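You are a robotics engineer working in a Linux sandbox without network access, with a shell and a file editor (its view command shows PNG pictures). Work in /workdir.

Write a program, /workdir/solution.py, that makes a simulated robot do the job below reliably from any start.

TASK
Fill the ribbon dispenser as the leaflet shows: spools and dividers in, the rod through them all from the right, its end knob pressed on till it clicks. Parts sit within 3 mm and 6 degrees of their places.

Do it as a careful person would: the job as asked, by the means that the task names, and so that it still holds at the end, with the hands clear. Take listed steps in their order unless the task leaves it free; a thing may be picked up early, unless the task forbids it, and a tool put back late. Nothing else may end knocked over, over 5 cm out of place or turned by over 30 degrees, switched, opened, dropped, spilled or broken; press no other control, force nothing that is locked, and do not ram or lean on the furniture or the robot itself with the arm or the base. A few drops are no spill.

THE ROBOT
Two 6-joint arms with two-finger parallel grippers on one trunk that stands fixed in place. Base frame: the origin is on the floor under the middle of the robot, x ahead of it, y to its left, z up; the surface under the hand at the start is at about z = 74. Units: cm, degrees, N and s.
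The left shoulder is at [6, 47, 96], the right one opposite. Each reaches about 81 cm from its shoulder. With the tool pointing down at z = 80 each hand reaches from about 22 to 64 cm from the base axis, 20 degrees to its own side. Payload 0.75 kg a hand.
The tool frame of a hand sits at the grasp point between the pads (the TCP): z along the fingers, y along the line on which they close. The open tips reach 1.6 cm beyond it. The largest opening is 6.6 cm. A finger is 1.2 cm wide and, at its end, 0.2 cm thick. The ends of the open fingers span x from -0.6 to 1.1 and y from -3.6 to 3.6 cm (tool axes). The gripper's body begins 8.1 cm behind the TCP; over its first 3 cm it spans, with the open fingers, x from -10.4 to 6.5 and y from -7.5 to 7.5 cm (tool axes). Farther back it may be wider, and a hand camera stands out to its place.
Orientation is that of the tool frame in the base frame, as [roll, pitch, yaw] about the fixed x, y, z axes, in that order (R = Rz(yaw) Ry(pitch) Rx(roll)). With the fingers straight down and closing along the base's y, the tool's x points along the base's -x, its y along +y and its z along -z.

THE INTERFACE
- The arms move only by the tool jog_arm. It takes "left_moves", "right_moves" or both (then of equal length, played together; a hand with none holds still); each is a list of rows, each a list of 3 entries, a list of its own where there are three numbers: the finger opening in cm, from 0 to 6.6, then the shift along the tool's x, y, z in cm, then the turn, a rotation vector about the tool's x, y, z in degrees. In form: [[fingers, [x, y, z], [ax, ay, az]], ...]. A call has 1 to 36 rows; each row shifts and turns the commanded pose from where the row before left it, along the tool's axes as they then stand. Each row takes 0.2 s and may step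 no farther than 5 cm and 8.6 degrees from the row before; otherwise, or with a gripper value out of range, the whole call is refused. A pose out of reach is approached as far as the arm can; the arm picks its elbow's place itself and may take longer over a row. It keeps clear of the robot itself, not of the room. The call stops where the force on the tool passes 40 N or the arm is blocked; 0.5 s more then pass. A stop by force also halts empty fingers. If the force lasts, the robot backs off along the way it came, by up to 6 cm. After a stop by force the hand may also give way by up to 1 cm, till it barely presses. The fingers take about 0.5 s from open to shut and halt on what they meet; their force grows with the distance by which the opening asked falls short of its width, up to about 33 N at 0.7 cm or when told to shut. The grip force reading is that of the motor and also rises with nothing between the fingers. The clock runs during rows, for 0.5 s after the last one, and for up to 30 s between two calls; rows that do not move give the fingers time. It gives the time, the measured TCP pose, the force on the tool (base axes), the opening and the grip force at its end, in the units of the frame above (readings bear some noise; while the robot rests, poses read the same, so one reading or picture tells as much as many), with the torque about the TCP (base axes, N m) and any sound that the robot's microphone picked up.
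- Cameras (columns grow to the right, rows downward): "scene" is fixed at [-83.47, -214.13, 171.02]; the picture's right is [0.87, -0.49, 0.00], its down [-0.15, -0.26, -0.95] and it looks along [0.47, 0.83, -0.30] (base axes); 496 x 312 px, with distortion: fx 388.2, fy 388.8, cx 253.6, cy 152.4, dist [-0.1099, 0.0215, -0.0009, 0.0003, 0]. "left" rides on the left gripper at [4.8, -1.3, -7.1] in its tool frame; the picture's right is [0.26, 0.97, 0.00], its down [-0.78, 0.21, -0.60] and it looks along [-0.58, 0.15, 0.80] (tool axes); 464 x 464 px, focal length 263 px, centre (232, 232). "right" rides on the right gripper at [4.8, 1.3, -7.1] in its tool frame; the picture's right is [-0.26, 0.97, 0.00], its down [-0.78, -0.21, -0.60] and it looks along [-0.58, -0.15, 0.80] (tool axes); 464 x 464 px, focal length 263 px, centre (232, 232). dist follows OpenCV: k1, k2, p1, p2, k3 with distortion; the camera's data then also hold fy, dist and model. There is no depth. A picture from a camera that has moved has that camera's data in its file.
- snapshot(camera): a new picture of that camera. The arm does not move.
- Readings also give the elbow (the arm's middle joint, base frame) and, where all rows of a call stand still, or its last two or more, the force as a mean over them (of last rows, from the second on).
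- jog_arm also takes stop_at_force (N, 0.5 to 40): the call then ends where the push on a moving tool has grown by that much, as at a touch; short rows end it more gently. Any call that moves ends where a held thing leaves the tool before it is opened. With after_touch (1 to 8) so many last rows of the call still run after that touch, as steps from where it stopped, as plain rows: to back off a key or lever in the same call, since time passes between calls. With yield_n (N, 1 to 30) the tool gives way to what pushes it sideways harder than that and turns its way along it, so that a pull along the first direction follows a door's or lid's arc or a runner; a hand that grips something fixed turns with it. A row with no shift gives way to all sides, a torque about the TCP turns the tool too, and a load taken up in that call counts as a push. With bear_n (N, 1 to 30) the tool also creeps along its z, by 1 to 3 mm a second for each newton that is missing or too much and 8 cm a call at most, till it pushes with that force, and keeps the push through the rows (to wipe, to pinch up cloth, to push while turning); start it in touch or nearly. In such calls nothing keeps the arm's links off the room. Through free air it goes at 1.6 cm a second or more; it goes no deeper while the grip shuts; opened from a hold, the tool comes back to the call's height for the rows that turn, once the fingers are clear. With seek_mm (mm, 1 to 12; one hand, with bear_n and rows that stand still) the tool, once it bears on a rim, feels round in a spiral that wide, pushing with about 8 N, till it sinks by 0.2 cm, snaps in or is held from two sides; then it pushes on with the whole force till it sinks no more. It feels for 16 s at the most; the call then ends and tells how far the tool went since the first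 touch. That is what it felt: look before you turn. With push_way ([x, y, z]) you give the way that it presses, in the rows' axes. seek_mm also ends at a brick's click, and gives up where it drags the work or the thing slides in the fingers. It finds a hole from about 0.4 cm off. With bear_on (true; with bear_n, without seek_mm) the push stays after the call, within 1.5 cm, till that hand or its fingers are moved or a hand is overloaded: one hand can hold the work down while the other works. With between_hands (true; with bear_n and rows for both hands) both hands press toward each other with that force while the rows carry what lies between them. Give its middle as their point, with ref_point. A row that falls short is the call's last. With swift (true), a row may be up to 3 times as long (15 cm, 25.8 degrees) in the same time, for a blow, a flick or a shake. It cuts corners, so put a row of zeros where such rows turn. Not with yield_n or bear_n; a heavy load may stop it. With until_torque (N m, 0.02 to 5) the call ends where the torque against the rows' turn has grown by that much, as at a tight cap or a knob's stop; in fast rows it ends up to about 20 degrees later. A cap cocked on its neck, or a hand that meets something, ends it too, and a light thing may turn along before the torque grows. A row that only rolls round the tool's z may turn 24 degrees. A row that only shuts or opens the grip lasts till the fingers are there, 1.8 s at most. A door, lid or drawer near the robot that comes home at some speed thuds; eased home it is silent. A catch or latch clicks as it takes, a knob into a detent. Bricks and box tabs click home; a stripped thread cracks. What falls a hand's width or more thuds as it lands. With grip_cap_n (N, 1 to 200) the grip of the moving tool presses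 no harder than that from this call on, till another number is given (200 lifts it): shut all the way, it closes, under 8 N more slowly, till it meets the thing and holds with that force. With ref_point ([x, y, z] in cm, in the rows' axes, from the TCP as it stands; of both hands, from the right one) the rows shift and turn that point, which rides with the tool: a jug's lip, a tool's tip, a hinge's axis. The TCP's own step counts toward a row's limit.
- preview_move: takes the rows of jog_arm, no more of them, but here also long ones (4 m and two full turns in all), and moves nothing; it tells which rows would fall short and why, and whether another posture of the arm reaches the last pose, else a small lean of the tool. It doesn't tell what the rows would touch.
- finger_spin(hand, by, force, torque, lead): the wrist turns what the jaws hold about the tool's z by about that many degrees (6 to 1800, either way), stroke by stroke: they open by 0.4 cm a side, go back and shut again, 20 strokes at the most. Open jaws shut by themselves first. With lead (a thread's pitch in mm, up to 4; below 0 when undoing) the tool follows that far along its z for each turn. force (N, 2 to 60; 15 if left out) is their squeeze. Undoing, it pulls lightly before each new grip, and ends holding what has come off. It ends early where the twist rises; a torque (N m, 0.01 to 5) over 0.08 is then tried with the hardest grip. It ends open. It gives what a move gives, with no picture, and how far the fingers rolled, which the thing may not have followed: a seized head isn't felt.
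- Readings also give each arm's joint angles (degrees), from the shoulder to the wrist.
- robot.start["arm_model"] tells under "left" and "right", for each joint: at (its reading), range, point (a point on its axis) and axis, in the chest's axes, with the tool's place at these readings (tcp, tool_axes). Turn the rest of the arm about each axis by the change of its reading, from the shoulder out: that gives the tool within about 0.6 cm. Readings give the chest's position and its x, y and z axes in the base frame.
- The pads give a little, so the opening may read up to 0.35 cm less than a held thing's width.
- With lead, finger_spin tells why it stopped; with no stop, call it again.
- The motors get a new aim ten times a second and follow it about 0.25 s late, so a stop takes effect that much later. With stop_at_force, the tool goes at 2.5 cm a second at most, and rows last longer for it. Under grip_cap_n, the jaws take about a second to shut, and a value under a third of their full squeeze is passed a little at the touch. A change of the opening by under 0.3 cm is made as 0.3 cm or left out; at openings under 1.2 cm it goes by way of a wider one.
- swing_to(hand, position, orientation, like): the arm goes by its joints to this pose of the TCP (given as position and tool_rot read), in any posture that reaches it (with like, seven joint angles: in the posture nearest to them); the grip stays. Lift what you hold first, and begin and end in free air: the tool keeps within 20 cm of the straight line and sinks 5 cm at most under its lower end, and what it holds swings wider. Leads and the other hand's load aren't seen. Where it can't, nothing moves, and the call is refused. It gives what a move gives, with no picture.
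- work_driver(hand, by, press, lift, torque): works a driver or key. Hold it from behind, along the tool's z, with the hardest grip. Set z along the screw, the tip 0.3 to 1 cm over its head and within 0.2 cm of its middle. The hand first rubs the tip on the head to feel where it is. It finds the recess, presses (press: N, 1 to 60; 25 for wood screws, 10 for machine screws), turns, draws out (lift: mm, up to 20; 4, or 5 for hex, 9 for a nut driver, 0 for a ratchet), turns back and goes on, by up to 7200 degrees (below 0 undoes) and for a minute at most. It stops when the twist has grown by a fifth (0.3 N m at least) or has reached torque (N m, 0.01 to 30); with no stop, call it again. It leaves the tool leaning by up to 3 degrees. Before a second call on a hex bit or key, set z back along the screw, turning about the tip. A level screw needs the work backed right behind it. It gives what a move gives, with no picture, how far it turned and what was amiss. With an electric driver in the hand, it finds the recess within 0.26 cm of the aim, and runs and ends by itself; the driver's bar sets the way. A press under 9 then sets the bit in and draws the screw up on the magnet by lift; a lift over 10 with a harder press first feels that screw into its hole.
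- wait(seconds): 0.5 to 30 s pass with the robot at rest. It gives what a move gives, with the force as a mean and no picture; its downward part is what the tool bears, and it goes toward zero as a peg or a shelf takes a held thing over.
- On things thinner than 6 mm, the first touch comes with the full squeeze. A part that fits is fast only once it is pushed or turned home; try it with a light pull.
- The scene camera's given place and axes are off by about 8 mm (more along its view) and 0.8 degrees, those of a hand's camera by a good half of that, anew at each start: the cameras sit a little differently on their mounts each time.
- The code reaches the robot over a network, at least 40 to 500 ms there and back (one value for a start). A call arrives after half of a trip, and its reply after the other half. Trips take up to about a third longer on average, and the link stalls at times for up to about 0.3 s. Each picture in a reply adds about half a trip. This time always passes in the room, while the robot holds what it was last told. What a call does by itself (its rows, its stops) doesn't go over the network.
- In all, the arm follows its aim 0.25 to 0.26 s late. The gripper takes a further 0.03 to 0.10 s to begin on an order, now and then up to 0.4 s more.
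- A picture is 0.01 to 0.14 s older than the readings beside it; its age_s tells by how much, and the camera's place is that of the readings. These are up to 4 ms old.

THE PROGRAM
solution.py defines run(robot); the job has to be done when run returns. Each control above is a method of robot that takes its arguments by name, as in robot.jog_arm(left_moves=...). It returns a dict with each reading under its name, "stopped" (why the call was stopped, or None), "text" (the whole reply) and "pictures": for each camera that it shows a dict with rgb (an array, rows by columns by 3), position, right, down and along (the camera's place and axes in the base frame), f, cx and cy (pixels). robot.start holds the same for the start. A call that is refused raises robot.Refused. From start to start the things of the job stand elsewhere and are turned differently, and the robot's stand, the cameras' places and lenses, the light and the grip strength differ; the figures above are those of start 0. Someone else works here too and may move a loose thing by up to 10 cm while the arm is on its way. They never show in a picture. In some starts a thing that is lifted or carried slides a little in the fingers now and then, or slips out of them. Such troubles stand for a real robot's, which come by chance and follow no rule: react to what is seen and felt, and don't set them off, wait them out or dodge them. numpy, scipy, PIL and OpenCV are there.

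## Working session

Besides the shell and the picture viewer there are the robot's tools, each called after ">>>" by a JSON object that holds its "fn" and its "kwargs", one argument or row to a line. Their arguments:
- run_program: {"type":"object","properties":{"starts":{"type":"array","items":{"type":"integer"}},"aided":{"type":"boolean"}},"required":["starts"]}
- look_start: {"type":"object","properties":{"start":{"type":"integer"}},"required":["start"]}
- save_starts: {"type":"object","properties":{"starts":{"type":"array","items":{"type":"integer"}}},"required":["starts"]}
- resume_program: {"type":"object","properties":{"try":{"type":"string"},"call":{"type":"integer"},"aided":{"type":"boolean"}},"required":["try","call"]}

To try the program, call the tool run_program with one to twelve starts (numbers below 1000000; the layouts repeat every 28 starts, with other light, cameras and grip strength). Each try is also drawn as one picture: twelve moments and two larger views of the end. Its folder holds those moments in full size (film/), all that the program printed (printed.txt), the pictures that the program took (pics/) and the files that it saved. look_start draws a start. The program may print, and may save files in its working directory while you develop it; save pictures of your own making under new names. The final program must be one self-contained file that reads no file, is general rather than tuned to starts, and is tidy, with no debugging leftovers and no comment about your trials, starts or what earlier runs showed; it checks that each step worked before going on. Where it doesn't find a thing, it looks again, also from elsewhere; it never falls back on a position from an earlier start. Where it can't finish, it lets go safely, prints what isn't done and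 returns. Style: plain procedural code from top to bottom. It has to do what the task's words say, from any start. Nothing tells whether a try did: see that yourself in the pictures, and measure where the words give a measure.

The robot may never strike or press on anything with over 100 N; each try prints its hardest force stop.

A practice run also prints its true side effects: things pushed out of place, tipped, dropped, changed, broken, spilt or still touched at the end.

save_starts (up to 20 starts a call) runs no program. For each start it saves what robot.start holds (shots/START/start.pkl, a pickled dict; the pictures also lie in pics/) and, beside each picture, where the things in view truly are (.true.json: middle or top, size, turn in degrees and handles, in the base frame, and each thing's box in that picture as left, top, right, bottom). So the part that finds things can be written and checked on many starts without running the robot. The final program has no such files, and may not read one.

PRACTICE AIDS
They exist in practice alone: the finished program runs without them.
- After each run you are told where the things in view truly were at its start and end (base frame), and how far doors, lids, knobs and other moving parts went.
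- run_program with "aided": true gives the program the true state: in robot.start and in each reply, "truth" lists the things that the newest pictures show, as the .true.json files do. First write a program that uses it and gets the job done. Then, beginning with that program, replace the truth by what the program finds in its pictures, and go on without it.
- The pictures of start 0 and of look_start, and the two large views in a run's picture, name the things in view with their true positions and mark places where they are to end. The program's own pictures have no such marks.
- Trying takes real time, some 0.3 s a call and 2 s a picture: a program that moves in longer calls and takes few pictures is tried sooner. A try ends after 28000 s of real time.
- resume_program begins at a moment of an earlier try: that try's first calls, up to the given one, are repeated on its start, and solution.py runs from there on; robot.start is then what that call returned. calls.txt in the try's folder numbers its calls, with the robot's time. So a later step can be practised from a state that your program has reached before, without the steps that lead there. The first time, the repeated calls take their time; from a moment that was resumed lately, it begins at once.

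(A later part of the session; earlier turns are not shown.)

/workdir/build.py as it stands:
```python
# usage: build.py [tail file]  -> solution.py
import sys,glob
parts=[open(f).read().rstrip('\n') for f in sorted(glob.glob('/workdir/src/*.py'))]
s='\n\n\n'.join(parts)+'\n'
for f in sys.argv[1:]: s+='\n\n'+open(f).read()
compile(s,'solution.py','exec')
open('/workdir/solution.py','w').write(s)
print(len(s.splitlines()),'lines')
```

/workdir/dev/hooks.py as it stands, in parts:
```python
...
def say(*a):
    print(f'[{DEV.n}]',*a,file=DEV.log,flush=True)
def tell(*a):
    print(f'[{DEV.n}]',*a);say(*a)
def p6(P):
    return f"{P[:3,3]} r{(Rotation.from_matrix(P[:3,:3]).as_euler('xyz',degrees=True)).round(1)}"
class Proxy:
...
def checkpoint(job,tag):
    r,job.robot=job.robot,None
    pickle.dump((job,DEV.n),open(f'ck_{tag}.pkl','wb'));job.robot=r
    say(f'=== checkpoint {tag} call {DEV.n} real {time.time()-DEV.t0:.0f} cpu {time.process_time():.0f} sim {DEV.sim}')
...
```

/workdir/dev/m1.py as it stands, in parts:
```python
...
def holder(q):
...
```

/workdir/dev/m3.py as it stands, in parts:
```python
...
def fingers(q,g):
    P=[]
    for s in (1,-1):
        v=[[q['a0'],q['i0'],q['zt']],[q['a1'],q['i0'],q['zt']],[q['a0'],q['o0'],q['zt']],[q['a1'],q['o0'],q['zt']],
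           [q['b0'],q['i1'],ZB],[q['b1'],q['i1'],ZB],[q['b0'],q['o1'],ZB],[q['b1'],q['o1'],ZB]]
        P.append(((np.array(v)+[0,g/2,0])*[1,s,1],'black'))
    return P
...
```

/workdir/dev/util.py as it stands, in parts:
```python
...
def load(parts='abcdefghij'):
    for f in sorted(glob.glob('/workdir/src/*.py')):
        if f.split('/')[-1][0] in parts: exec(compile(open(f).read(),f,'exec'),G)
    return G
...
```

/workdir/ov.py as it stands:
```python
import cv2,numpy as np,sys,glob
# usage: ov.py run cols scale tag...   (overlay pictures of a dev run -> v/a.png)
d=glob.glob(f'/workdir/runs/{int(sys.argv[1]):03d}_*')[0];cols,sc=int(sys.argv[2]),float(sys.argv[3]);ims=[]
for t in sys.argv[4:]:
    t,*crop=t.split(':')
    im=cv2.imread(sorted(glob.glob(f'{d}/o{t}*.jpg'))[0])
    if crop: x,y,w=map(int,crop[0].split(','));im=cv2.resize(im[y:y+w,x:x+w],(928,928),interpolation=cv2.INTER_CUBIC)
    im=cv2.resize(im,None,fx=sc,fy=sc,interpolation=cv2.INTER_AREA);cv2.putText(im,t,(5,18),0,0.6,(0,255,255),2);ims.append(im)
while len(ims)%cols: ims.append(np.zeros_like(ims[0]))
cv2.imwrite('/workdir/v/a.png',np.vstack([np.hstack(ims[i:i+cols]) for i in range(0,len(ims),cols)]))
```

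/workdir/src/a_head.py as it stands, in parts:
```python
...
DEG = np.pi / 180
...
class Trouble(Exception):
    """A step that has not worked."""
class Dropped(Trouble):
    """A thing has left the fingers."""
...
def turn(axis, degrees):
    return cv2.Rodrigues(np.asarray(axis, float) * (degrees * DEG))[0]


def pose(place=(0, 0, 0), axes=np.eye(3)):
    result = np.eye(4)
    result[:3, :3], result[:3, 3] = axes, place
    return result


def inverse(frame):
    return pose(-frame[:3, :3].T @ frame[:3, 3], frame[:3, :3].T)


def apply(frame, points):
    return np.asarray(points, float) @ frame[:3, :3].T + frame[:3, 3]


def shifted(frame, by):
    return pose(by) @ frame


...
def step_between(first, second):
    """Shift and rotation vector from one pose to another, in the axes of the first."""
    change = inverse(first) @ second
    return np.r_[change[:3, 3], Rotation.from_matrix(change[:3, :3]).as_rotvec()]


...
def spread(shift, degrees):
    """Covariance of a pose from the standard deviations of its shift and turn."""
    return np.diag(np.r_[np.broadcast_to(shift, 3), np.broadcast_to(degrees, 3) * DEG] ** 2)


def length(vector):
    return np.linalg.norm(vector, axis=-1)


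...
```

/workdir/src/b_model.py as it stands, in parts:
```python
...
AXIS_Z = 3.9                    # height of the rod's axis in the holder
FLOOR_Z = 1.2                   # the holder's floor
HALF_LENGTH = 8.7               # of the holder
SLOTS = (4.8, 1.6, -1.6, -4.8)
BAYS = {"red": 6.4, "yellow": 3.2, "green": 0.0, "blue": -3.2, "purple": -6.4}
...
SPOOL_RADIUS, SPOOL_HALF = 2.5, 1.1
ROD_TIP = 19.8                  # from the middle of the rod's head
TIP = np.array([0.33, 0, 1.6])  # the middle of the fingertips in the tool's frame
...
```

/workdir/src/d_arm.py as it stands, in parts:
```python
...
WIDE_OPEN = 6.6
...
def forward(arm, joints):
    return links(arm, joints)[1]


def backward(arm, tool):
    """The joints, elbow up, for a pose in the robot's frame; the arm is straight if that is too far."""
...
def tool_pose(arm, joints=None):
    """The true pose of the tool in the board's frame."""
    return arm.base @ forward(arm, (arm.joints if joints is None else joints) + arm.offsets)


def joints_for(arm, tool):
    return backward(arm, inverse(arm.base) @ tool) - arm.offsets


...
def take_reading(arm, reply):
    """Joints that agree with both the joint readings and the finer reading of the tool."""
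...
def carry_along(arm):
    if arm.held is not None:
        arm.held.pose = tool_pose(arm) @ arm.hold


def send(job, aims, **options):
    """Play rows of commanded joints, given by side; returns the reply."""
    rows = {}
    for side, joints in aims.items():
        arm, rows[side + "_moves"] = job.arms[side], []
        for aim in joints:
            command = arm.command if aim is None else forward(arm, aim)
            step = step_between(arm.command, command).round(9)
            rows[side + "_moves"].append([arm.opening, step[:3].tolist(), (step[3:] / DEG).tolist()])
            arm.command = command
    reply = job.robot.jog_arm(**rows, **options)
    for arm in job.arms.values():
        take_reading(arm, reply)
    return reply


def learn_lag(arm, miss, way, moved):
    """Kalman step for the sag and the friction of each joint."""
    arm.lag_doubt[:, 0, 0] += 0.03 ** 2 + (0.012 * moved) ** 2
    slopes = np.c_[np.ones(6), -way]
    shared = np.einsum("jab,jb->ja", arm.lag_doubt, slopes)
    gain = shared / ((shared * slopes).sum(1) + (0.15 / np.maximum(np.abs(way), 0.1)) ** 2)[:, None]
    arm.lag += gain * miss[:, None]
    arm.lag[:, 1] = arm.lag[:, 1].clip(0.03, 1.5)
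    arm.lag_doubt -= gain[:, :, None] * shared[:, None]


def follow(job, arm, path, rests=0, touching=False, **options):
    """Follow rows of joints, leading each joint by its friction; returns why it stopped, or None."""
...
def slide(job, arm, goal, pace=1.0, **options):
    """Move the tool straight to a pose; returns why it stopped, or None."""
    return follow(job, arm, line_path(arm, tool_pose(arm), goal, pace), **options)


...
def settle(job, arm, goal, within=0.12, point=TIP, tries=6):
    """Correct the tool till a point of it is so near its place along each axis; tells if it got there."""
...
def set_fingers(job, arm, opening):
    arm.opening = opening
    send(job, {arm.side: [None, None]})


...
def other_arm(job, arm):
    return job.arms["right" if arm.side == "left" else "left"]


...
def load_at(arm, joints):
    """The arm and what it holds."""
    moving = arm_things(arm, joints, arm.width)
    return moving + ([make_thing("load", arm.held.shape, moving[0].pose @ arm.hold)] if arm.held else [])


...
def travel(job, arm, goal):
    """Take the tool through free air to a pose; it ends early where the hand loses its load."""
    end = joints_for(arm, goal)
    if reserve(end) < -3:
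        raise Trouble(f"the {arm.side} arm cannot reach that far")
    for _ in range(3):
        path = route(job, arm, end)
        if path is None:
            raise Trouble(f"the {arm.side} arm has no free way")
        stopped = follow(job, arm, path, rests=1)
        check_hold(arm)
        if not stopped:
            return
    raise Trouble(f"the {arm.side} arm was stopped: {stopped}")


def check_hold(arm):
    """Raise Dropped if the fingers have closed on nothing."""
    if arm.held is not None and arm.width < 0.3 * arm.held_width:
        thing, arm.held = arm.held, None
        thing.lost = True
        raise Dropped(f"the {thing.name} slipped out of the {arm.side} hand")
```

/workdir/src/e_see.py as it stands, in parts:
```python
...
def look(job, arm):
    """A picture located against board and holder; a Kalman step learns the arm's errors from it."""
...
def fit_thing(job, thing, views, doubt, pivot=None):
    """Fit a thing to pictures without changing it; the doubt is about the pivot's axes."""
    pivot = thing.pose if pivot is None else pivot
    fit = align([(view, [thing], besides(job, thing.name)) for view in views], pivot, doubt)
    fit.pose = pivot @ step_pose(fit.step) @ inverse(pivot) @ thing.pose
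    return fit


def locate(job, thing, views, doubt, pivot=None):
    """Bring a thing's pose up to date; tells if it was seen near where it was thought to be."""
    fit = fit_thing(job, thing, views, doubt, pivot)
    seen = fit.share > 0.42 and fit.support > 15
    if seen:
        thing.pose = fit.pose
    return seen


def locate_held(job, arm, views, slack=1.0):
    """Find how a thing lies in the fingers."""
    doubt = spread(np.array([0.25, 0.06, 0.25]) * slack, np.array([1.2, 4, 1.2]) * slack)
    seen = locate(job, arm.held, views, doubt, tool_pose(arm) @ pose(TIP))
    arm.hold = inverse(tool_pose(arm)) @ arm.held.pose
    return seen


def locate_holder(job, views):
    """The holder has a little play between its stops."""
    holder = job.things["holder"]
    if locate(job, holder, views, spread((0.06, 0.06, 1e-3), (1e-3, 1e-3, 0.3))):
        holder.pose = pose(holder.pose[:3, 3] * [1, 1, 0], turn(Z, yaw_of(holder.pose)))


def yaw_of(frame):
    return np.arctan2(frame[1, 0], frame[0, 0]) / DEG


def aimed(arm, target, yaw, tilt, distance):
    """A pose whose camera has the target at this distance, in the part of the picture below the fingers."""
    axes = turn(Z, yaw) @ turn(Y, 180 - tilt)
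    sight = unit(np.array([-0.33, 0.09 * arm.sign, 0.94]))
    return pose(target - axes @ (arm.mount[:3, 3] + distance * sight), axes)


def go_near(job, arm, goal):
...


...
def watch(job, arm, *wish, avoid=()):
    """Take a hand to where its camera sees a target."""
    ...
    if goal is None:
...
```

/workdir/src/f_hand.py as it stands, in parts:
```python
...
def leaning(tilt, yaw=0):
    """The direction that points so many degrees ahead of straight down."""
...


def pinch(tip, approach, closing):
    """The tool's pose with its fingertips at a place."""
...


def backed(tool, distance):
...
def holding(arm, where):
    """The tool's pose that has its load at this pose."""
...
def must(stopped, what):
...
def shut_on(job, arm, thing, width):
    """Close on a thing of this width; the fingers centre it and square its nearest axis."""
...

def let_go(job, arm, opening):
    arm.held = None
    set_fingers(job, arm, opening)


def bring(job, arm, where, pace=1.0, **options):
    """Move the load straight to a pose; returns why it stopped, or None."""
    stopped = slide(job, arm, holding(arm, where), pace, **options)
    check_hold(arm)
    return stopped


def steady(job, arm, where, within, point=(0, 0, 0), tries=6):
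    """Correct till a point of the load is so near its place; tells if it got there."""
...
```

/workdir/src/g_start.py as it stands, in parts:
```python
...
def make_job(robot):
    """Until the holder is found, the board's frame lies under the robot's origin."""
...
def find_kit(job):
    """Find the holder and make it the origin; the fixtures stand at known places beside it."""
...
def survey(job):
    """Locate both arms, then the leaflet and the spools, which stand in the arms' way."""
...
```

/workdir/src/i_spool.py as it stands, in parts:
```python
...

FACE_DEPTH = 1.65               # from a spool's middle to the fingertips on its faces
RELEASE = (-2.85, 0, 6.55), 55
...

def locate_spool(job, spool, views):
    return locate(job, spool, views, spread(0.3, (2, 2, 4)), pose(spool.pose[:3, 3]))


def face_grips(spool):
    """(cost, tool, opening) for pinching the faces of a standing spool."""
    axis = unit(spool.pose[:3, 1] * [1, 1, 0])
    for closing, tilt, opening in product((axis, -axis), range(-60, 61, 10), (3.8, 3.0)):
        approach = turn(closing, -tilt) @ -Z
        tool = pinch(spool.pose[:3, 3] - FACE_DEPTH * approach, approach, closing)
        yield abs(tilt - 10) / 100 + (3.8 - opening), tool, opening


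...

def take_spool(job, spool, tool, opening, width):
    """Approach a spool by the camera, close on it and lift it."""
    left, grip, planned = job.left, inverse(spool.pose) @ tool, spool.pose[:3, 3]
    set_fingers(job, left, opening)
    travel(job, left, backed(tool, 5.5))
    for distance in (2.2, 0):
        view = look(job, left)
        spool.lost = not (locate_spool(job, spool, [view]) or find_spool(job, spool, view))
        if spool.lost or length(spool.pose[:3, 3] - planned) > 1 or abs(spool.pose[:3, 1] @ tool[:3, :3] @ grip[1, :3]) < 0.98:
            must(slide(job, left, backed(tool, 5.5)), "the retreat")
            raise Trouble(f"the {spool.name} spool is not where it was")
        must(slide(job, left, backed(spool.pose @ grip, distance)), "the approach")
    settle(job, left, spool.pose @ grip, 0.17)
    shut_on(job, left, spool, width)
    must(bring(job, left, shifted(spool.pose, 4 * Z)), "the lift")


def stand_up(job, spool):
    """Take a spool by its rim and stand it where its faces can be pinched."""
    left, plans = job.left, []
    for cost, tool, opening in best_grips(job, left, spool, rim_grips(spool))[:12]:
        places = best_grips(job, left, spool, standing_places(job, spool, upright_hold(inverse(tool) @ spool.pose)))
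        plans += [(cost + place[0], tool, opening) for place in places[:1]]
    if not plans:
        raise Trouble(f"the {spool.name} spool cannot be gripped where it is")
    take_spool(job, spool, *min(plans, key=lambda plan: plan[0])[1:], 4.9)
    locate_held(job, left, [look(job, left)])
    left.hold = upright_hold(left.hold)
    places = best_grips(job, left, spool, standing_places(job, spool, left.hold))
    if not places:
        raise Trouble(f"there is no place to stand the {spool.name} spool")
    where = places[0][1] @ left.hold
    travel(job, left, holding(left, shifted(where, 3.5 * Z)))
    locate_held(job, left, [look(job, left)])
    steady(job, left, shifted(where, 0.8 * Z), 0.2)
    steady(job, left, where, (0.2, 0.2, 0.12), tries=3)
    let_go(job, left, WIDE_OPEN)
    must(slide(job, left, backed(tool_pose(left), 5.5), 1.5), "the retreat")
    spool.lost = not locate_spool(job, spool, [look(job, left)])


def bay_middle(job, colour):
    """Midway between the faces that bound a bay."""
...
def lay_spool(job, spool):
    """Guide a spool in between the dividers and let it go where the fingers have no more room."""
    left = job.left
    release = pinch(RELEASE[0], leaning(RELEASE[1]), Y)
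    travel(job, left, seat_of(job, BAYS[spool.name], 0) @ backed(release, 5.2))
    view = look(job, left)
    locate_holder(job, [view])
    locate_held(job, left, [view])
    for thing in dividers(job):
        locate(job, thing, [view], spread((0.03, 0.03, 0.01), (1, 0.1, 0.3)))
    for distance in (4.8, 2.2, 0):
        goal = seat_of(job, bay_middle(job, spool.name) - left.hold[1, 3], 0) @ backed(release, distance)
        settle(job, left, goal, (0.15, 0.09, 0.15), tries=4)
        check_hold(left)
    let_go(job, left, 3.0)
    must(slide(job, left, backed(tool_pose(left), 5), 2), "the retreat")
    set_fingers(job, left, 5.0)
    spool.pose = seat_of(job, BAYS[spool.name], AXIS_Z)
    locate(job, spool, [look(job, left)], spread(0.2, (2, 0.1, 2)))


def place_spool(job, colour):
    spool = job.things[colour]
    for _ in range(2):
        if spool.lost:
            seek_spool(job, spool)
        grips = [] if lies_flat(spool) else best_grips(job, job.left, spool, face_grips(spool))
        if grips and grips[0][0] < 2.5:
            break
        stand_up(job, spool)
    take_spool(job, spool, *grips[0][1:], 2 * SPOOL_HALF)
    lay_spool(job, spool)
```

```bash
cd /workdir && awk '/checkpoint div3/{f=1} f' runs/011_start1/log.txt | grep -v "^\[[0-9]*\] look" | grep -v "locate holder\|locate divider" | grep -v "jog_arm left [0-9]* rows w[0-9.]* gf[0-9.]* F\[[-0-9., ]*\] *$" | cut -c1-190; grep -B1 -A1 "load \[.* [12]\.[0-9]*\]" runs/011_start1/log.txt | grep "move left" | cut -c1-130 | head -24
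```

```text
[190] === checkpoint div3 call 190 real 191 cpu 56 sim 392.5
[191]     jog_arm right 23 rows w6.6 gf0.0 F[0.7, -0.4, -2.3]   
[191]   move right miss [0.06 0.08 0.22] 0.7 tip [ -7.94 -25.92  16.22]
[193]   move left miss [ 0.04 -0.3  -0.01] 0.8 tip [17.17 23.03  8.62]
[194] locate red True share 0.73 sup 104 step [-0.04 -0.08  0.24] [-0.01  0.27  1.7 ] -> [17.01 24.48  1.83] r[ 0.6 -0.  94.8]
[195]   move left miss [-0.11  0.08 -0.07] 0.5 tip [16.98 23.9   5.54]
[196] locate red True share 0.68 sup 106 step [0.01 0.04 0.12] [-0.1   0.58  0.18] -> [17.02 24.52  1.94] r[ 1.2  0.  95. ]
[197]   move left miss [-0.08 -0.12 -0.04] 0.4 tip [16.99 24.12  3.53]
[199]   move left miss [-0.02 -0.1  -0.14] 0.6 tip [16.96 24.07  7.3 ] load [16.89 24.4   5.81] r[ 1.6  0.2 94.4]
[200]   move left miss [0.05 0.38 0.36] 0.8 tip [-7.03  6.79  9.89] load [-5.72  6.78  9.08] r[  0.1 -45.3  -0.9]
[201] locate red True share 0.64 sup 82 step [ 0.18 -0.05  0.18] [ 0.52  1.11 -1.01] -> [-5.71  6.73  8.81] r[ -1.4 -44.1   0.4]
[202]   move left miss [ 0.21  0.2  -0.06] 0.7 tip [-6.54  6.63  9.24] load [-5.2   6.57  8.16] r[ -2.1 -43.9   2.1]
[203]   move left miss [ 0.05 -0.15  0.14] 0.3 tip [-6.7   6.28  9.44] load [-5.36  6.22  8.36] r[ -1.4 -44.3   1. ]
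[204]   move left miss [-0.03  0.01 -0.  ] 0.4 tip [-6.77  6.44  9.3 ] load [-5.44  6.38  8.22] r[ -2.  -44.1   1.7]
[205]   move left miss [-0.   -0.1  -0.11] 0.3 tip [-4.62  6.33  7.7 ] load [-3.29  6.26  6.62] r[ -1.9 -44.1   1.6]
[206]   move left miss [-0.02 -0.08  0.09] 0.2 tip [-4.63  6.35  7.9 ] load [-3.3   6.28  6.82] r[ -1.9 -44.    1.5]
[207]   move left miss [ 0.02  0.07 -0.01] 0.3 tip [-2.8   6.5   6.54] load [-1.47  6.43  5.46] r[ -1.9 -44.1   1.3]
[209]   move left miss [-0.04 -0.08  0.16] 0.2 tip [-6.86  6.42  9.63]
[211] locate red True share 0.69 sup 101 step [-0.14  0.04 -0.01] [-0.31 -0.    0.36] -> [-0.11  6.46  3.89] r[-0.3 -0.   0.4]
[211] === checkpoint red call 211 real 211 cpu 60 sim 441.4
[213]   move left miss [ 0.17 -0.48  0.11] 0.9 tip [-3.15 35.11  9.78]
[214] locate yellow True share 0.69 sup 120 step [-0.05 -0.19  0.26] [ 0.19 -0.06  0.04] -> [-3.37 35.4   2.79] r[  0.1  -0.1 151.4]
[215]   move left miss [-0.09 -0.05 -0.19] 0.6 tip [-3.46 35.34  6.44]
[216] locate yellow True share 0.73 sup 130 step [-0.01  0.03 -0.03] [ 0.07 -0.04  0.12] -> [-3.38 35.43  2.75] r[  0.   -0.  151.5]
[217]   move left miss [-0.1  -0.11 -0.01] 0.5 tip [-3.48 35.32  4.39]
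[219]   move left miss [ 0.08 -0.06  0.03] 0.4 tip [-3.34 35.26  8.35] load [-3.35 35.27  6.79] r[  0.    0.3 151.4]
[220]   move left miss [ 0.28 -0.    0.04] 1.1 tip [-6.8   3.22  9.57] load [-5.52  3.2   8.68] r[  0.   55.7 179.3]
[221] locate yellow True share 0.65 sup 84 step [0.03 0.01 0.08] [-0.37 -0.58 -0.38] -> [-5.47  3.28  8.64] r[  0.2  56.3 180. ]
[222]   move left miss [0.1  0.09 0.13] 0.4 tip [-6.65  3.24  9.44] load [-5.32  3.27  8.47] r[   0.    55.5 -179.1]
[223]   move left miss [-0.04  0.06 -0.05] 0.3 tip [-4.66  3.21  7.76] load [-3.33  3.23  6.79] r[   0.6   55.6 -178.8]
[224]   move left miss [-0.02  0.02  0.  ] 0.2 tip [-2.83  3.17  6.55] load [-1.51  3.18  5.58] r[   0.5   55.5 -179.1]
[226]   move left miss [-0.09  0.12 -0.01] 0.1 tip [-6.97  3.29  9.42]
[228] locate yellow True share 0.64 sup 69 step [ 0.    0.3  -0.03] [-0.43  0.   -0.51] -> [0.04 3.52 3.87] r[-0.4 -0.  -0.5]
[228] === checkpoint yellow call 228 real 229 cpu 65 sim 480.4
[230]   move left miss [-0.08 -0.43  0.01] 1.0 tip [10.48 11.86  9.57]
[231] locate green True share 0.70 sup 119 step [-0.02 -0.06  0.23] [ 0.08  0.17 -0.53] -> [11.17 13.3   2.75] r[ 0.4  0.  59.4]
[232]   move left miss [-0.19 -0.11 -0.11] 0.1 tip [10.65 12.61  6.44]
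[233] locate green True share 0.69 sup 132 step [-0.02 -0.03  0.03] [ 0.12  0.25 -0.02] -> [11.15 13.26  2.79] r[ 0.7  0.1 59.3]
[234]   move left miss [-0.37  0.13 -0.33] 0.8 tip [10.64 13.14  4.09]
[235]   move left miss [-0.17  0.02 -0.31] 0.3 tip [10.84 13.03  4.1 ]
[236]   move left miss [ 0.04 -0.09 -0.12] 0.3 tip [11.05 12.92  4.29]
[238]   move left miss [ 0.05 -0.03 -0.06] 0.1 tip [11.12 12.9   8.53] load [11.28 13.18  6.72] r[ 0.3  0.  59.4]
[239]   move left miss [-0.09  0.18  0.24] 0.6 tip [-7.16  0.2   9.77] load [-5.64  0.19  8.73] r[ -0.3 -45.2  -0.3]
[240] locate green True share 0.68 sup 84 step [ 0.25 -0.02 -0.08] [-0.17  1.85 -0.74] -> [-5.91  0.2   8.52] r[ -0.9 -43.3   0.7]
[241]   move left miss [0.16 0.13 0.03] 0.2 tip [-6.58  0.15  9.34] load [-5.31  0.14  8.09] r[ -0.6 -43.3   1. ]
[242]   move left miss [-0.03 -0.21  0.09] 0.3 tip [-6.77 -0.19  9.39] load [-5.5  -0.21  8.14] r[ -0.9 -43.4   1.1]
[243]   move left miss [-0.04  0.02 -0.06] 0.2 tip [-6.78  0.04  9.24] load [-5.51  0.03  7.99] r[ -0.5 -43.3   0.9]
[244]   move left miss [ 0.08 -0.    0.  ] 0.2 tip [-4.54  0.02  7.82] load [-3.26  0.    6.56] r[ -0.9 -43.3   1.3]
[245]   move left miss [ 0.07 -0.1   0.05] 0.2 tip [-2.75 -0.08  6.6 ] load [-1.47 -0.1   5.35] r[ -0.8 -43.3   1.2]
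[246]   move left miss [ 0.08 -0.12  0.05] 0.2 tip [-2.74 -0.1   6.6 ] load [-1.47 -0.12  5.34] r[ -0.9 -43.2   1.3]
[247]   move left miss [ 0.06 -0.11  0.05] 0.1 tip [-2.76 -0.1   6.6 ] load [-1.49 -0.11  5.35] r[ -0.7 -43.1   1. ]
[248]   move left miss [ 0.04 -0.07  0.04] 0.5 tip [-2.77 -0.05  6.59] load [-1.5  -0.07  5.34] r[ -0.5 -43.3   0.4]
[250]   move left miss [ 0.1   0.15 -0.2 ] 0.3 tip [-6.81  0.2   9.2 ]
[252] locate green True share 0.76 sup 96 step [-0.15 -0.04 -0.01] [0.07 0.   0.53] -> [-0.11 -0.01  3.89] r[ 0.1 -0.   0.5]
[252] === checkpoint green call 252 real 251 cpu 69 sim 529.1
[254]   move left miss [ 0.23 -0.71  0.15] 1.5 tip [14.52 35.09  3.25]
[255] locate blue True share 0.73 sup 186 step [-0.06 -0.06  0.03] [-0.39  0.28 -0.09] -> [14.23 39.59  0.24] r[89.8 -0.1 -0.4]
[256]   move left miss [-0.32 -0.16 -0.46] 1.0 tip [13.92 38.29  0.79]
[257] locate blue True share 0.58 sup 114 step [0.01 0.02 0.01] [ 0.4  -0.05  0.4 ] -> [14.24 39.61  0.25] r[90.2 -0.2  0. ]
[258]   move left miss [-0.23 -0.11 -0.28] 0.6 tip [14.01 40.15 -0.28]
[259]   move left miss [ 0.19 -0.22  0.16] 0.4 tip [14.43 40.04  0.16]
[260]   move left miss [-0.18 -0.03 -0.22] 0.3 tip [14.06 40.23 -0.22]
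[261]   move left miss [-0.08 -0.05 -0.12] 0.3 tip [14.16 40.21 -0.13]
[263]   move left miss [-0.12  0.02 -0.3 ] 0.4 tip [14.26 40.17  3.85] load [14.27 39.63  3.95] r[90.1  0.4 -0.1]
[264] locate blue True share 0.63 sup 85 step [ 0.04 -0.05 -0.31] [ 0.01  2.32 -0.35] -> [14.3  39.42  4.16] r[87.8  0.2  0.1]
[265]     jog_arm left 33 rows w0.0 gf25.5 F[-0.4, -0.1, 3.2]  stopped in row 33 (left hand): the held thing left the tool; the commanded pose is now the measured one ['stopped in row 33 (le
[265] Traceback (most recent call last):
  File "solution.py", line 1506, in run
    place_spool(job,c);checkpoint(job,c)
    ~~~~~~~~~~~^^^^^^^
  File "solution.py", line 1430, in place_spool
    stand_up(job, spool)
    ~~~~~~~~^^^^^^^^^^^^
  File "solution.py", line 1385, in stand_up
    travel(job, left, holding(left, shifted(where, 3.5 * Z)))
    ~~~~~~^^^^^^^^^^^^^^^^^^^^^^^^^^^^^^^^^^^^^^^^^^^^^^^^^^^
  File "solution.py", line 1463, in g
    r=f(*a,**k);after(r,*a,**k);return r
  File "solution.py", line 837, in travel
    check_hold(arm)
    ~~~~~~~~~~^^^^^
  File "solution.py", line 848, in check_hold
    raise Dropped(f"the {thing.name} slipped out of the {arm.side} hand")
<run_path>.Dropped: the blue slipped out of the left hand

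[51]   move left miss [ 0.06 -0.01 -0.04] 0.1 tip [-0.78  4.82  8.04] load [0.06 4.79 2.61] r[-0.   0.1  0.1]
[52]   move left miss [ 0.04 -0.01 -0.07] 0.2 tip [-0.81  4.82  8.01] load [0.02 4.78 2.58] r[-0.1  0.2  0.1]
[53]   move left miss [ 0.13 -0.25  0.88] 1.1 tip [-0.72  4.58  7.55] load [0.23 4.53 2.14] r[-0.1 -1.1 -0.4]
[94]   move left miss [ 0.05 -0.08  0.06] 0.3 tip [-0.8   1.51  8.04] load [0.09 1.52 2.72] r[-0.  -0.3  0. ]
[96]   move left miss [-0.03  0.02  0.04] 0.3 tip [-0.88  1.61  8.02] load [-0.01  1.65  2.69] r[0.3 0.  0.1]
[97]   move left miss [-0.   -0.05  0.12] 0.2 tip [-0.85  1.54  6.71] load [0.02 1.55 1.38] r[-0.1 -0.1  0.1]
[140]   move left miss [ 0.08 -0.11  0.31] 0.4 tip [-0.99 -1.72  8.98] load [ 0.12 -1.74  2.96] r[-0.3 -0.1 -0.3]
[141]   move left miss [ 0.01  0.07 -0.02] 0.3 tip [-1.06 -1.54  8.65] load [ 0.04 -1.53  2.63] r[-0.1  0.1  0.3]
[142]   move left miss [0.04 0.03 0.07] 0.0 tip [-1.03 -1.59  7.35] load [ 0.07 -1.57  1.32] r[ 0. -0.  0.]
[181]   move left miss [ 0.09 -0.02 -0.04] 0.2 tip [-0.82 -4.8   7.98] load [ 0.12 -4.83  2.61] r[-0.2  0.1 -0.1]
[182]   move left miss [ 0.07 -0.03 -0.04] 0.2 tip [-0.84 -4.81  7.98] load [ 0.1  -4.83  2.61] r[ 0.  -0.  -0.3]
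[183]   move left miss [ 0.06 -0.02 -0.03] 0.2 tip [-0.85 -4.8   7.99] load [ 0.09 -4.83  2.62] r[-0.2 -0.  -0. ]
[184]   move left miss [0.01 0.05 0.  ] 0.3 tip [-0.9  -4.74  8.02] load [ 0.03 -4.73  2.65] r[ 0.2  0.1 -0. ]
[185]   move left miss [ 0.02  0.15 -0.09] 0.5 tip [-0.88 -4.63  6.53] load [ 0.07 -4.6   1.16] r[ 0.5 -0.1  0.1]
[202]   move left miss [ 0.21  0.2  -0.06] 0.7 tip [-6.54  6.63  9.24] load [-5.2   6.57  8.16] r[ -2.1 -43.9   2.1]
[204]   move left miss [-0.03  0.01 -0.  ] 0.4 tip [-6.77  6.44  9.3 ] load [-5.44  6.38  8.22] r[ -2.  -44.1   1.7]
[205]   move left miss [-0.   -0.1  -0.11] 0.3 tip [-4.62  6.33  7.7 ] load [-3.29  6.26  6.62] r[ -1.9 -44.1   1.6]
[206]   move left miss [-0.02 -0.08  0.09] 0.2 tip [-4.63  6.35  7.9 ] load [-3.3   6.28  6.82] r[ -1.9 -44.    1.5]
[207]   move left miss [ 0.02  0.07 -0.01] 0.3 tip [-2.8   6.5   6.54] load [-1.47  6.43  5.46] r[ -1.9 -44.1   1.3]
[242]   move left miss [-0.03 -0.21  0.09] 0.3 tip [-6.77 -0.19  9.39] load [-5.5  -0.21  8.14] r[ -0.9 -43.4   1.1]
[244]   move left miss [ 0.08 -0.    0.  ] 0.2 tip [-4.54  0.02  7.82] load [-3.26  0.    6.56] r[ -0.9 -43.3   1.3]
[245]   move left miss [ 0.07 -0.1   0.05] 0.2 tip [-2.75 -0.08  6.6 ] load [-1.47 -0.1   5.35] r[ -0.8 -43.3   1.2]
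[246]   move left miss [ 0.08 -0.12  0.05] 0.2 tip [-2.74 -0.1   6.6 ] load [-1.47 -0.12  5.34] r[ -0.9 -43.2   1.3]
```

```bash
cd /workdir && grep -E "^\[26[0-5]\]" runs/011_start1/log.txt | cut -c1-330; tail -5 runs/011_start1/calls.txt | cut -c1-200; python3 ov.py 11 3 0.5 201l 211l 231l 255l 257l 264l; ls runs/011_start1/film
```

```text
[260]     jog_arm left 2 rows w6.6 gf0.1 F[-1.2, 0.9, 0.4]   
[260]   move left miss [-0.18 -0.03 -0.22] 0.3 tip [14.06 40.23 -0.22]
[261]     jog_arm left 2 rows w6.6 gf0.1 F[-2.7, 1.0, -0.3]   
[261]   move left miss [-0.08 -0.05 -0.12] 0.3 tip [14.16 40.21 -0.13]
[262]     jog_arm left 2 rows w4.86 gf32.8 F[-3.4, 1.4, 0.2]   
[263]     jog_arm left 7 rows w4.86 gf32.8 F[6.2, -3.8, -2.1]   
[263]   move left miss [-0.12  0.02 -0.3 ] 0.4 tip [14.26 40.17  3.85] load [14.27 39.63  3.95] r[90.1  0.4 -0.1]
[264] look 264l share 0.60 sup 4 step [ 0.04  0.   -0.  ] [-0.    0.02  0.01] off [-0.12 -0.26  0.25  0.87  0.95 -1.87] tool [14.25 39.11  5.09] r[179.2  54.8 -90.5]
[264] locate blue True share 0.63 sup 85 step [ 0.04 -0.05 -0.31] [ 0.01  2.32 -0.35] -> [14.3  39.42  4.16] r[87.8  0.2  0.1]
[265]     jog_arm left 33 rows w0.0 gf25.5 F[-0.4, -0.1, 3.2]  stopped in row 33 (left hand): the held thing left the tool; the commanded pose is now the measured one ['stopped in row 33 (left hand): the held thing left the tool; the commanded pose is now the measured one']
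[265] Traceback (most recent call last):
261 553.5 s jog_arm
262 555.6 s jog_arm
263 557.8 s jog_arm
264 558.1 s snapshot
265 567.0 s jog_arm
00_0s.png
01_26s.png
02_69s.png
03_99s.png
04_128s.png
05_164s.png
06_195s.png
07_247s.png
08_311s.png
09_387s.png
10_479s.png
11_567s.png
```

View /workdir/v/a.png

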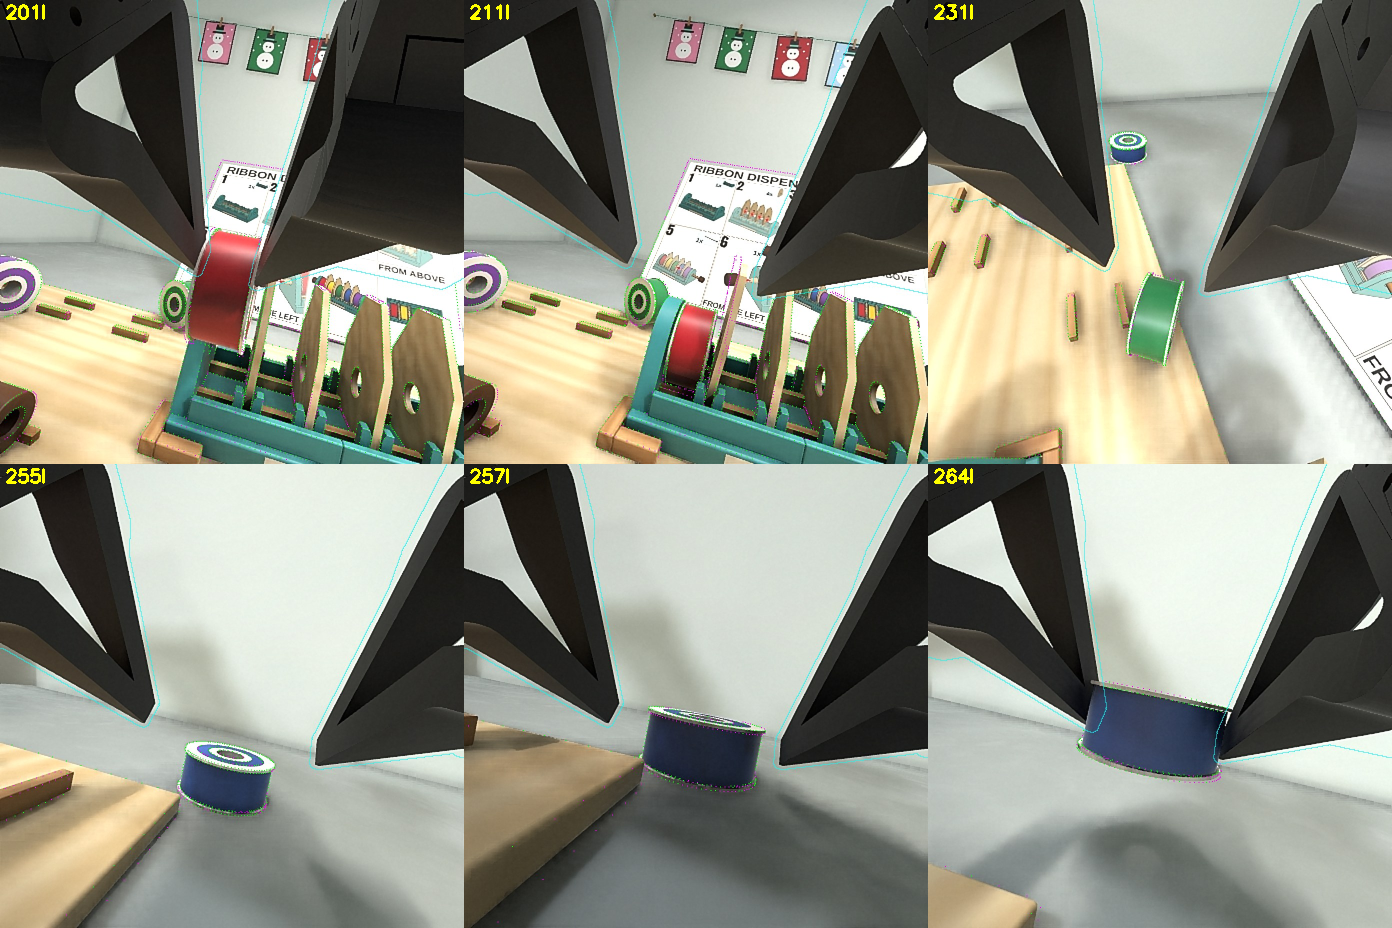

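```bash
cd /workdir && python3 - <<'E'
p='/workdir/src/d_arm.py';s=open(p).read()
s=s.replace('''    reply = job.robot.jog_arm(**rows, **options)
    for arm in job.arms.values():
        take_reading(arm, reply)
    return reply
''','''    reply = job.robot.jog_arm(**rows, **options)
    for arm in job.arms.values():
        take_reading(arm, reply)
    for side in aims:
        if "measured one" in (reply["stopped"] or ""):
            job.arms[side].command = forward(job.arms[side], job.arms[side].joints)
    for arm in job.arms.values():
        check_hold(arm)
    return reply


def check_hold(arm):
    """Raise Dropped if the fingers have closed on nothing."""
    if arm.held is not None and arm.width < 0.3 * arm.held_width:
        thing, arm.held = arm.held, None
        thing.lost = True
        raise Dropped(f"the {thing.name} slipped out of the {arm.side} hand")
''')
a=s.rindex('def check_hold');s=s[:a].rstrip('\n')+'\n'
s=s.replace('''        stopped = follow(job, arm, path, rests=1)
        check_hold(arm)
        if not stopped:''','''        stopped = follow(job, arm, path, rests=1)
        if not stopped:''')
s=s.replace('''    """Take the tool through free air to a pose; it ends early where the hand loses its load."""''','''    """Take the tool through free air to a pose."""''')
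open(p,'w').write(s)

p='/workdir/src/e_see.py';s=open(p).read()
a=s.index('def locate(job');b=s.index('def locate_holder')
s=s[:a]+'''def locate(job, thing, views, doubt, pivot=None):
    """Bring a thing's pose up to date; tells if it was seen near where it was thought to be."""
    fit = fit_thing(job, thing, views, doubt, pivot)
    if fit.share < 0.6:
        wide = fit_thing(job, thing, views, 9 * doubt, pivot)
        fit = wide if wide.merit > 1.2 * fit.merit else fit
    seen = fit.share > 0.42 and fit.support > 15
    if seen:
        thing.pose = fit.pose
    return seen


def middle_of(thing):
    return apply(thing.pose, (thing.shape.corners.min(0) + thing.shape.corners.max(0)) / 2)


def locate_held(job, arm, views, slack=1.0):
    """Find how a thing lies in the fingers."""
    doubt = spread(np.array([0.25, 0.06, 0.25]) * slack, np.array([1.2, 4, 1.2]) * slack)
    seen = locate(job, arm.held, views, doubt, tool_pose(arm) @ pose(TIP))
    arm.hold = inverse(tool_pose(arm)) @ arm.held.pose
    return seen


def relocate(job, thing, views):
    """Locate a thing again, be it at rest or in a hand."""
    for arm in job.arms.values():
        if arm.held is thing:
            return locate_held(job, arm, views)
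    angle = min(4, 18 / np.ptp(thing.shape.corners, axis=0).max())
    doubt = spread((0.25, 0.25, 0.06 if views[-1].located else 0.2), (angle / 2, angle / 2, angle))
    return locate(job, thing, views, doubt, pose(middle_of(thing)))


'''+s[b:]
open(p,'w').write(s)

p='/workdir/src/f_hand.py';s=open(p).read()
s=s.replace('''    stopped = slide(job, arm, holding(arm, where), pace, **options)
    check_hold(arm)
    return stopped
''','''    return slide(job, arm, holding(arm, where), pace, **options)
''')
s=s.replace('''def let_go(job, arm, opening):
    arm.held = None
    set_fingers(job, arm, opening)
''','''def take(job, arm, thing, tool, opening, width):
    """Approach a grip on a thing by the camera, and close on it."""
    grip = inverse(thing.pose) @ tool
    set_fingers(job, arm, opening)
    travel(job, arm, backed(tool, 5.5))
    for distance in (2.4, 0):
        seen = relocate(job, thing, [look(job, arm)])
        moved = step_between(tool, thing.pose @ grip)
        if not seen or length(moved[:3]) > 1.2 or length(moved[3:]) > 12 * DEG:
            thing.lost = not seen
            must(slide(job, arm, backed(tool, 5.5)), "the retreat")
            raise Trouble(f"the {thing.name} is not where it was")
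        must(slide(job, arm, backed(thing.pose @ grip, distance)), "the approach")
        settle(job, arm, backed(thing.pose @ grip, distance), 0.16 + 0.05 * distance, tries=4)
    shut_on(job, arm, thing, width)


def lift(job, arm, height):
    must(slide(job, arm, shifted(tool_pose(arm), height * Z)), "the lift")


def let_go(job, arm, opening, back=5.0):
    """Open the fingers and draw them back."""
    arm.held = None
    set_fingers(job, arm, opening)
    must(slide(job, arm, backed(tool_pose(arm), back), 1.5), "the retreat")
''')
s+='''

def seat_of(job, y, z, x=0.0):
    return job.things["holder"].pose @ pose((x, y, z))


def in_holder(job, thing):
    return inverse(job.things["holder"].pose) @ thing.pose


def look_with_both(job, arm, slack=1.0):
    """Locate the holder and an arm's load with both cameras."""
    views = [look(job, other_arm(job, arm)), look(job, arm)]
    locate_holder(job, views)
    if not locate_held(job, arm, views, slack):
        set_fingers(job, arm, arm.opening)
        raise Trouble(f"the {arm.held.name} is not to be seen in the fingers")
'''
open(p,'w').write(s)
E
cat > src/h_divider.py <<'E'
# ---------------------------------------------------------------- the dividers

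DIVIDER_GRIP = pinch((-0.9, 0, 5.4), leaning(50), Y)
HAND_OVER = pose((-8.5, -2, 5), turn(Z, 90))
ABOUT_FACE = pose(axes=turn(Z, 180))


def fetch_divider(job, divider):
    """The right hand takes a divider from the rack and gives it to the left one, which reaches the holder."""
    left, right = job.left, job.right
    go_near(job, left, backed(HAND_OVER @ ABOUT_FACE @ DIVIDER_GRIP, 10))
    take(job, right, divider, divider.pose @ DIVIDER_GRIP, 1.9, 0.4)
    lift(job, right, 3.2)
    travel(job, right, holding(right, HAND_OVER))
    look_with_both(job, right)
    right.hold = right.hold @ ABOUT_FACE
    carry_along(right)
    take(job, left, divider, divider.pose @ DIVIDER_GRIP, 1.9, 0.4)
    let_go(job, right, 1.9, 7)


def insert_divider(job, divider, slot):
    """Line a divider up over its slot, and feel it in between the holder's walls."""
    left = job.left
    hover = joints_for(left, holding(left, seat_of(job, slot, 4.4)))
    set_fingers(job, job.right, WIDE_OPEN)
    watch(job, job.right, seat_of(job, slot, 4)[:3, 3], 70, 30, 24, avoid=load_at(left, hover))
    travel(job, left, tool_pose(left, hover))
    look_with_both(job, left)
    for attempt, x in enumerate((0, 0, 0, 0.08, -0.08, 0, 0.16, -0.16)):
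        if attempt % 2 == 0:
            steady(job, left, seat_of(job, slot, 3.6), (0.12, 0.1, 0.15))
            look_with_both(job, left, 0.5)
            steady(job, left, seat_of(job, slot, 3.6), (0.12, 0.1, 0.15))
        steady(job, left, seat_of(job, slot, 2.65, x), (0.06, 0.15, 0.15), tries=4)
        bring(job, left, seat_of(job, slot, 1.9, x), 0.5, touching=True)
        if in_holder(job, divider)[2, 3] < 2.13:
            break
    else:
        raise Trouble(f"the {divider.name} does not go into its slot")
    bring(job, left, seat_of(job, slot, FLOOR_Z + 0.05), 0.5, touching=True)
    look_with_both(job, left)
    let_go(job, left, 1.5)
    relocate(job, divider, [look(job, job.right)])


def place_divider(job, number):
    divider = job.things[f"divider {number + 1}"]
    fetch_divider(job, divider)
    insert_divider(job, divider, SLOTS[number])
E
python3 - <<'E'
p='/workdir/src/i_spool.py';s=open(p).read()
a=s.index('def locate_spool');b=s.index('def face_grips');s=s[:a]+s[b:]
a=s.index('def take_spool');b=s.index('def stand_up');s=s[:a]+s[b:]
s=s.replace('''    take_spool(job, spool, *min(plans, key=lambda plan: plan[0])[1:], 4.9)
''','''    take(job, left, spool, *min(plans, key=lambda plan: plan[0])[1:], 2 * SPOOL_RADIUS)
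    lift(job, left, 3)
''')
s=s.replace('''    let_go(job, left, WIDE_OPEN)
    must(slide(job, left, backed(tool_pose(left), 5.5), 1.5), "the retreat")
    spool.lost = not locate_spool(job, spool, [look(job, left)])
''','''    let_go(job, left, WIDE_OPEN)
    spool.lost = not relocate(job, spool, [look(job, left)])
''')
s=s.replace('''        goal = seat_of(job, bay_middle(job, spool.name) - left.hold[1, 3], 0) @ backed(release, distance)
        settle(job, left, goal, (0.15, 0.09, 0.15), tries=4)
        check_hold(left)
    let_go(job, left, 3.0)
    must(slide(job, left, backed(tool_pose(left), 5), 2), "the retreat")
''','''        goal = seat_of(job, bay_middle(job, spool.name), 0) @ release @ pose((TIP - left.hold[:3, 3]) * [1, 1, 0])
        settle(job, left, backed(goal, distance), (0.15, 0.09, 0.15), tries=4)
    let_go(job, left, 3.0)
''')
s=s.replace('''    take_spool(job, spool, *grips[0][1:], 2 * SPOOL_HALF)
''','''    take(job, job.left, spool, *grips[0][1:], 2 * SPOOL_HALF)
    lift(job, job.left, 3)
''')
s=s.replace("FACE_DEPTH = 1.65 ","FACE_DEPTH = 1.55 ")
open(p,'w').write(s)
E
cat > src/j_rod.py <<'E'
# ---------------------------------------------------------------- the rod and its knob

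ROD_GRIP = pinch(0.5 * leaning(40, 90), leaning(40, 90), -X)
KNOB_GRIP = pinch(0.4 * leaning(40, -90), leaning(40, -90), X)
ROD_HOME = ROD_TIP - 1 - HALF_LENGTH    # where the rod's tip is once its head lies on the holder


def rod_at(job, y):
    """The rod on the holder's axis with its tip at this y."""
    return seat_of(job, y - ROD_TIP, AXIS_Z)


def tip_of(job, rod):
    return apply(in_holder(job, rod), ROD_TIP * Y)


def insert_rod(job):
    rod, right = job.things["rod"], job.right
    set_fingers(job, job.left, WIDE_OPEN)
    watch(job, job.left, np.array([-2, -13, 3]), -45, 35, 26)
    take(job, right, rod, rod.pose @ ROD_GRIP, 3.8, 2.4)
    lift(job, right, 3)
    look_with_both(job, right, 0.5)
    travel(job, right, holding(right, rod_at(job, -HALF_LENGTH - 2)))
    for y in (-HALF_LENGTH - 1.2, -HALF_LENGTH - 0.4):
        look_with_both(job, right, 0.4)
        steady(job, right, rod_at(job, y), (0.1, 0.2, 0.1), ROD_TIP * Y)
    for y in np.linspace(-HALF_LENGTH + 1.2, ROD_HOME, 12):
        stopped = bring(job, right, rod_at(job, y), 0.5, stop_at_force=9)
        if stopped or tip_of(job, rod)[1] < y - 0.5:
            raise Trouble("the rod jams")
    look_with_both(job, right, 0.4)


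def nudge(job, shifts):
    """Shift the commanded tools, by side, without waiting for them to get there; returns the reply."""
    aims = {}
    for side, shift in shifts.items():
        arm = job.arms[side]
        change = joints_for(arm, shifted(tool_pose(arm), shift)) - arm.joints
        aims[side] = [backward(arm, arm.command) + part * change for part in (0.33, 0.67, 1)]
    return send(job, aims)


def fetch_knob(job):
    knob, left = job.things["knob"], job.left
    take(job, left, knob, knob.pose @ KNOB_GRIP, 3.8, 2.4)
    lift(job, left, 3)
    travel(job, left, holding(left, seat_of(job, ROD_HOME + 3, AXIS_Z)))
    for y in (ROD_HOME + 2, ROD_HOME + 1.2):
        view = look(job, left)
        locate_holder(job, [view])
        locate_held(job, left, [view])
        steady(job, left, seat_of(job, y, AXIS_Z), (0.08, 0.15, 0.1), -Y)
    bring(job, left, seat_of(job, ROD_HOME + 0.4, AXIS_Z), 0.3, touching=True)


def press_knob(job):
    along = job.things["holder"].pose[:3, 1]
    for _ in range(10):
        reply = nudge(job, {"left": -0.25 * along, "right": 0.25 * along})
        say(reply["text"] if _ == 0 else '', in_holder(job, job.things["knob"])[:3, 3], p6(in_holder(job, job.things["rod"])), p6(job.things["knob"].pose))
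        if "click" in reply["text"]:
            say(reply["text"])
            break
    look(job, job.left), look(job, job.right)
    for arm in job.arms.values():
        slide(job, arm, tool_pose(arm), touching=True)
    for arm in job.arms.values():
        let_go(job, arm, 4)
    look(job, job.left), look(job, job.right)
E
cat > dev/main.py <<'E'
def run(robot):
    job=make_job(Proxy(robot))
    try:
        find_kit(job);survey(job);checkpoint(job,'survey')
        for n in range(4):
            place_divider(job,n);checkpoint(job,f'div{n}')
        travel(job,job.right,pinch((-8,-26,16),-Z,Y))
        for c in BAYS:
            place_spool(job,c);checkpoint(job,c)
        insert_rod(job);checkpoint(job,'rod')
        fetch_knob(job);checkpoint(job,'knob')
        press_knob(job)
    except Exception:
        tell(traceback.format_exc()[-900:])
E
python3 build.py dev/hooks.py dev/main.py
cat > lg.sh <<'E'
#!/bin/bash
# lg.sh run from to  [pattern-to-drop]: compact log between call numbers
awk -v a=$2 -v b=$3 '{n=substr($1,2)+0; if($1 ~ /^\[[0-9]+\]$/) cur=n; if(cur>=a && cur<=b) print}' /workdir/runs/$(printf %03d $1)_*/log.txt | grep -vE "${4:-^NONE}" | sed -E 's/  +/ /g; s/\[ /[/g; s/ \]/]/g' | cut -c1-${W:-190}
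E
chmod +x lg.sh
```

```text
1601 lines
```

>>> {"fn": "run_program", "kwargs": {
  "starts": [3]
}}

```text
start 3: the program ran to its end; ended at 768 s after 364 calls; force stops 0; side effects: ribbon holder is still touched; ribbon rod is still touched; picture: runs/012_start3/film.png
truly, at the start (base frame, cm): red satin spool middle [44.2, 32.8, 77.6], turned -90.0 degrees; yellow satin spool middle [32.6, 37.0, 77.4], turned -72.0 degrees; green satin spool middle [49.0, 28.8, 77.4], turned -91.0 degrees; blue satin spool middle [51.6, 42.8, 76.5], turned 24.0 degrees; purple satin spool middle [37.9, 32.0, 77.4], turned -166.0 degrees; spool divider middle [45.5, -6.2, 78.8], turned -90.0 degrees; spool divider middle [45.5, -10.7, 78.8], turned -90.0 degrees; spool divider middle [45.5, -15.2, 78.8], turned -90.0 degrees; spool divider middle [45.5, -19.7, 78.8], turned -90.0 degrees; spool rod middle [27.6, -12.8, 76.9], turned -180.0 degrees; end knob middle [29.7, 24.3, 76.3], turned -90.0 degrees; ribbon holder middle [36.7, 8.8, 78.1], turned -90.0 degrees; ribbon dispenser board middle [36.7, 8.8, 75.5], turned -90.0 degrees; leaflet middle [72.4, 15.6, 87.3], turned -91.0 degrees
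truly, at the end (base frame, cm): yellow satin spool middle [36.9, 12.0, 78.8], turned -90.0 degrees; green satin spool middle [36.8, 8.6, 78.8], turned -90.0 degrees; blue satin spool middle [36.8, 5.6, 78.8], turned -90.0 degrees; purple satin spool middle [36.8, 2.6, 78.8], turned 90.0 degrees; spool divider middle [36.9, 13.6, 80.0], turned 90.0 degrees; spool divider middle [36.9, 10.4, 80.0], turned 90.0 degrees; spool divider middle [36.9, 7.3, 80.0], turned 90.0 degrees; spool divider middle [36.9, 4.1, 80.0], turned 90.0 degrees; spool rod middle [36.9, 8.4, 78.8], turned -178.0 degrees; end knob middle [29.8, 24.3, 76.3], turned -6.0 degrees; ribbon holder middle [36.8, 8.9, 78.1], turned -90.0 degrees; ribbon dispenser board middle [36.8, 8.8, 75.5], turned -90.0 degrees; leaflet middle [72.4, 15.6, 87.3], turned -91.0 degrees
[364] Traceback (most recent call last):
  File "solution.py", line 1597, in run
    insert_rod(job);checkpoint(job,'rod')
    ~~~~~~~~~~^^^^^
  File "solution.py", line 1482, in insert_rod
    raise Trouble("the rod jams")
<run_path>.Trouble: the rod jams
```

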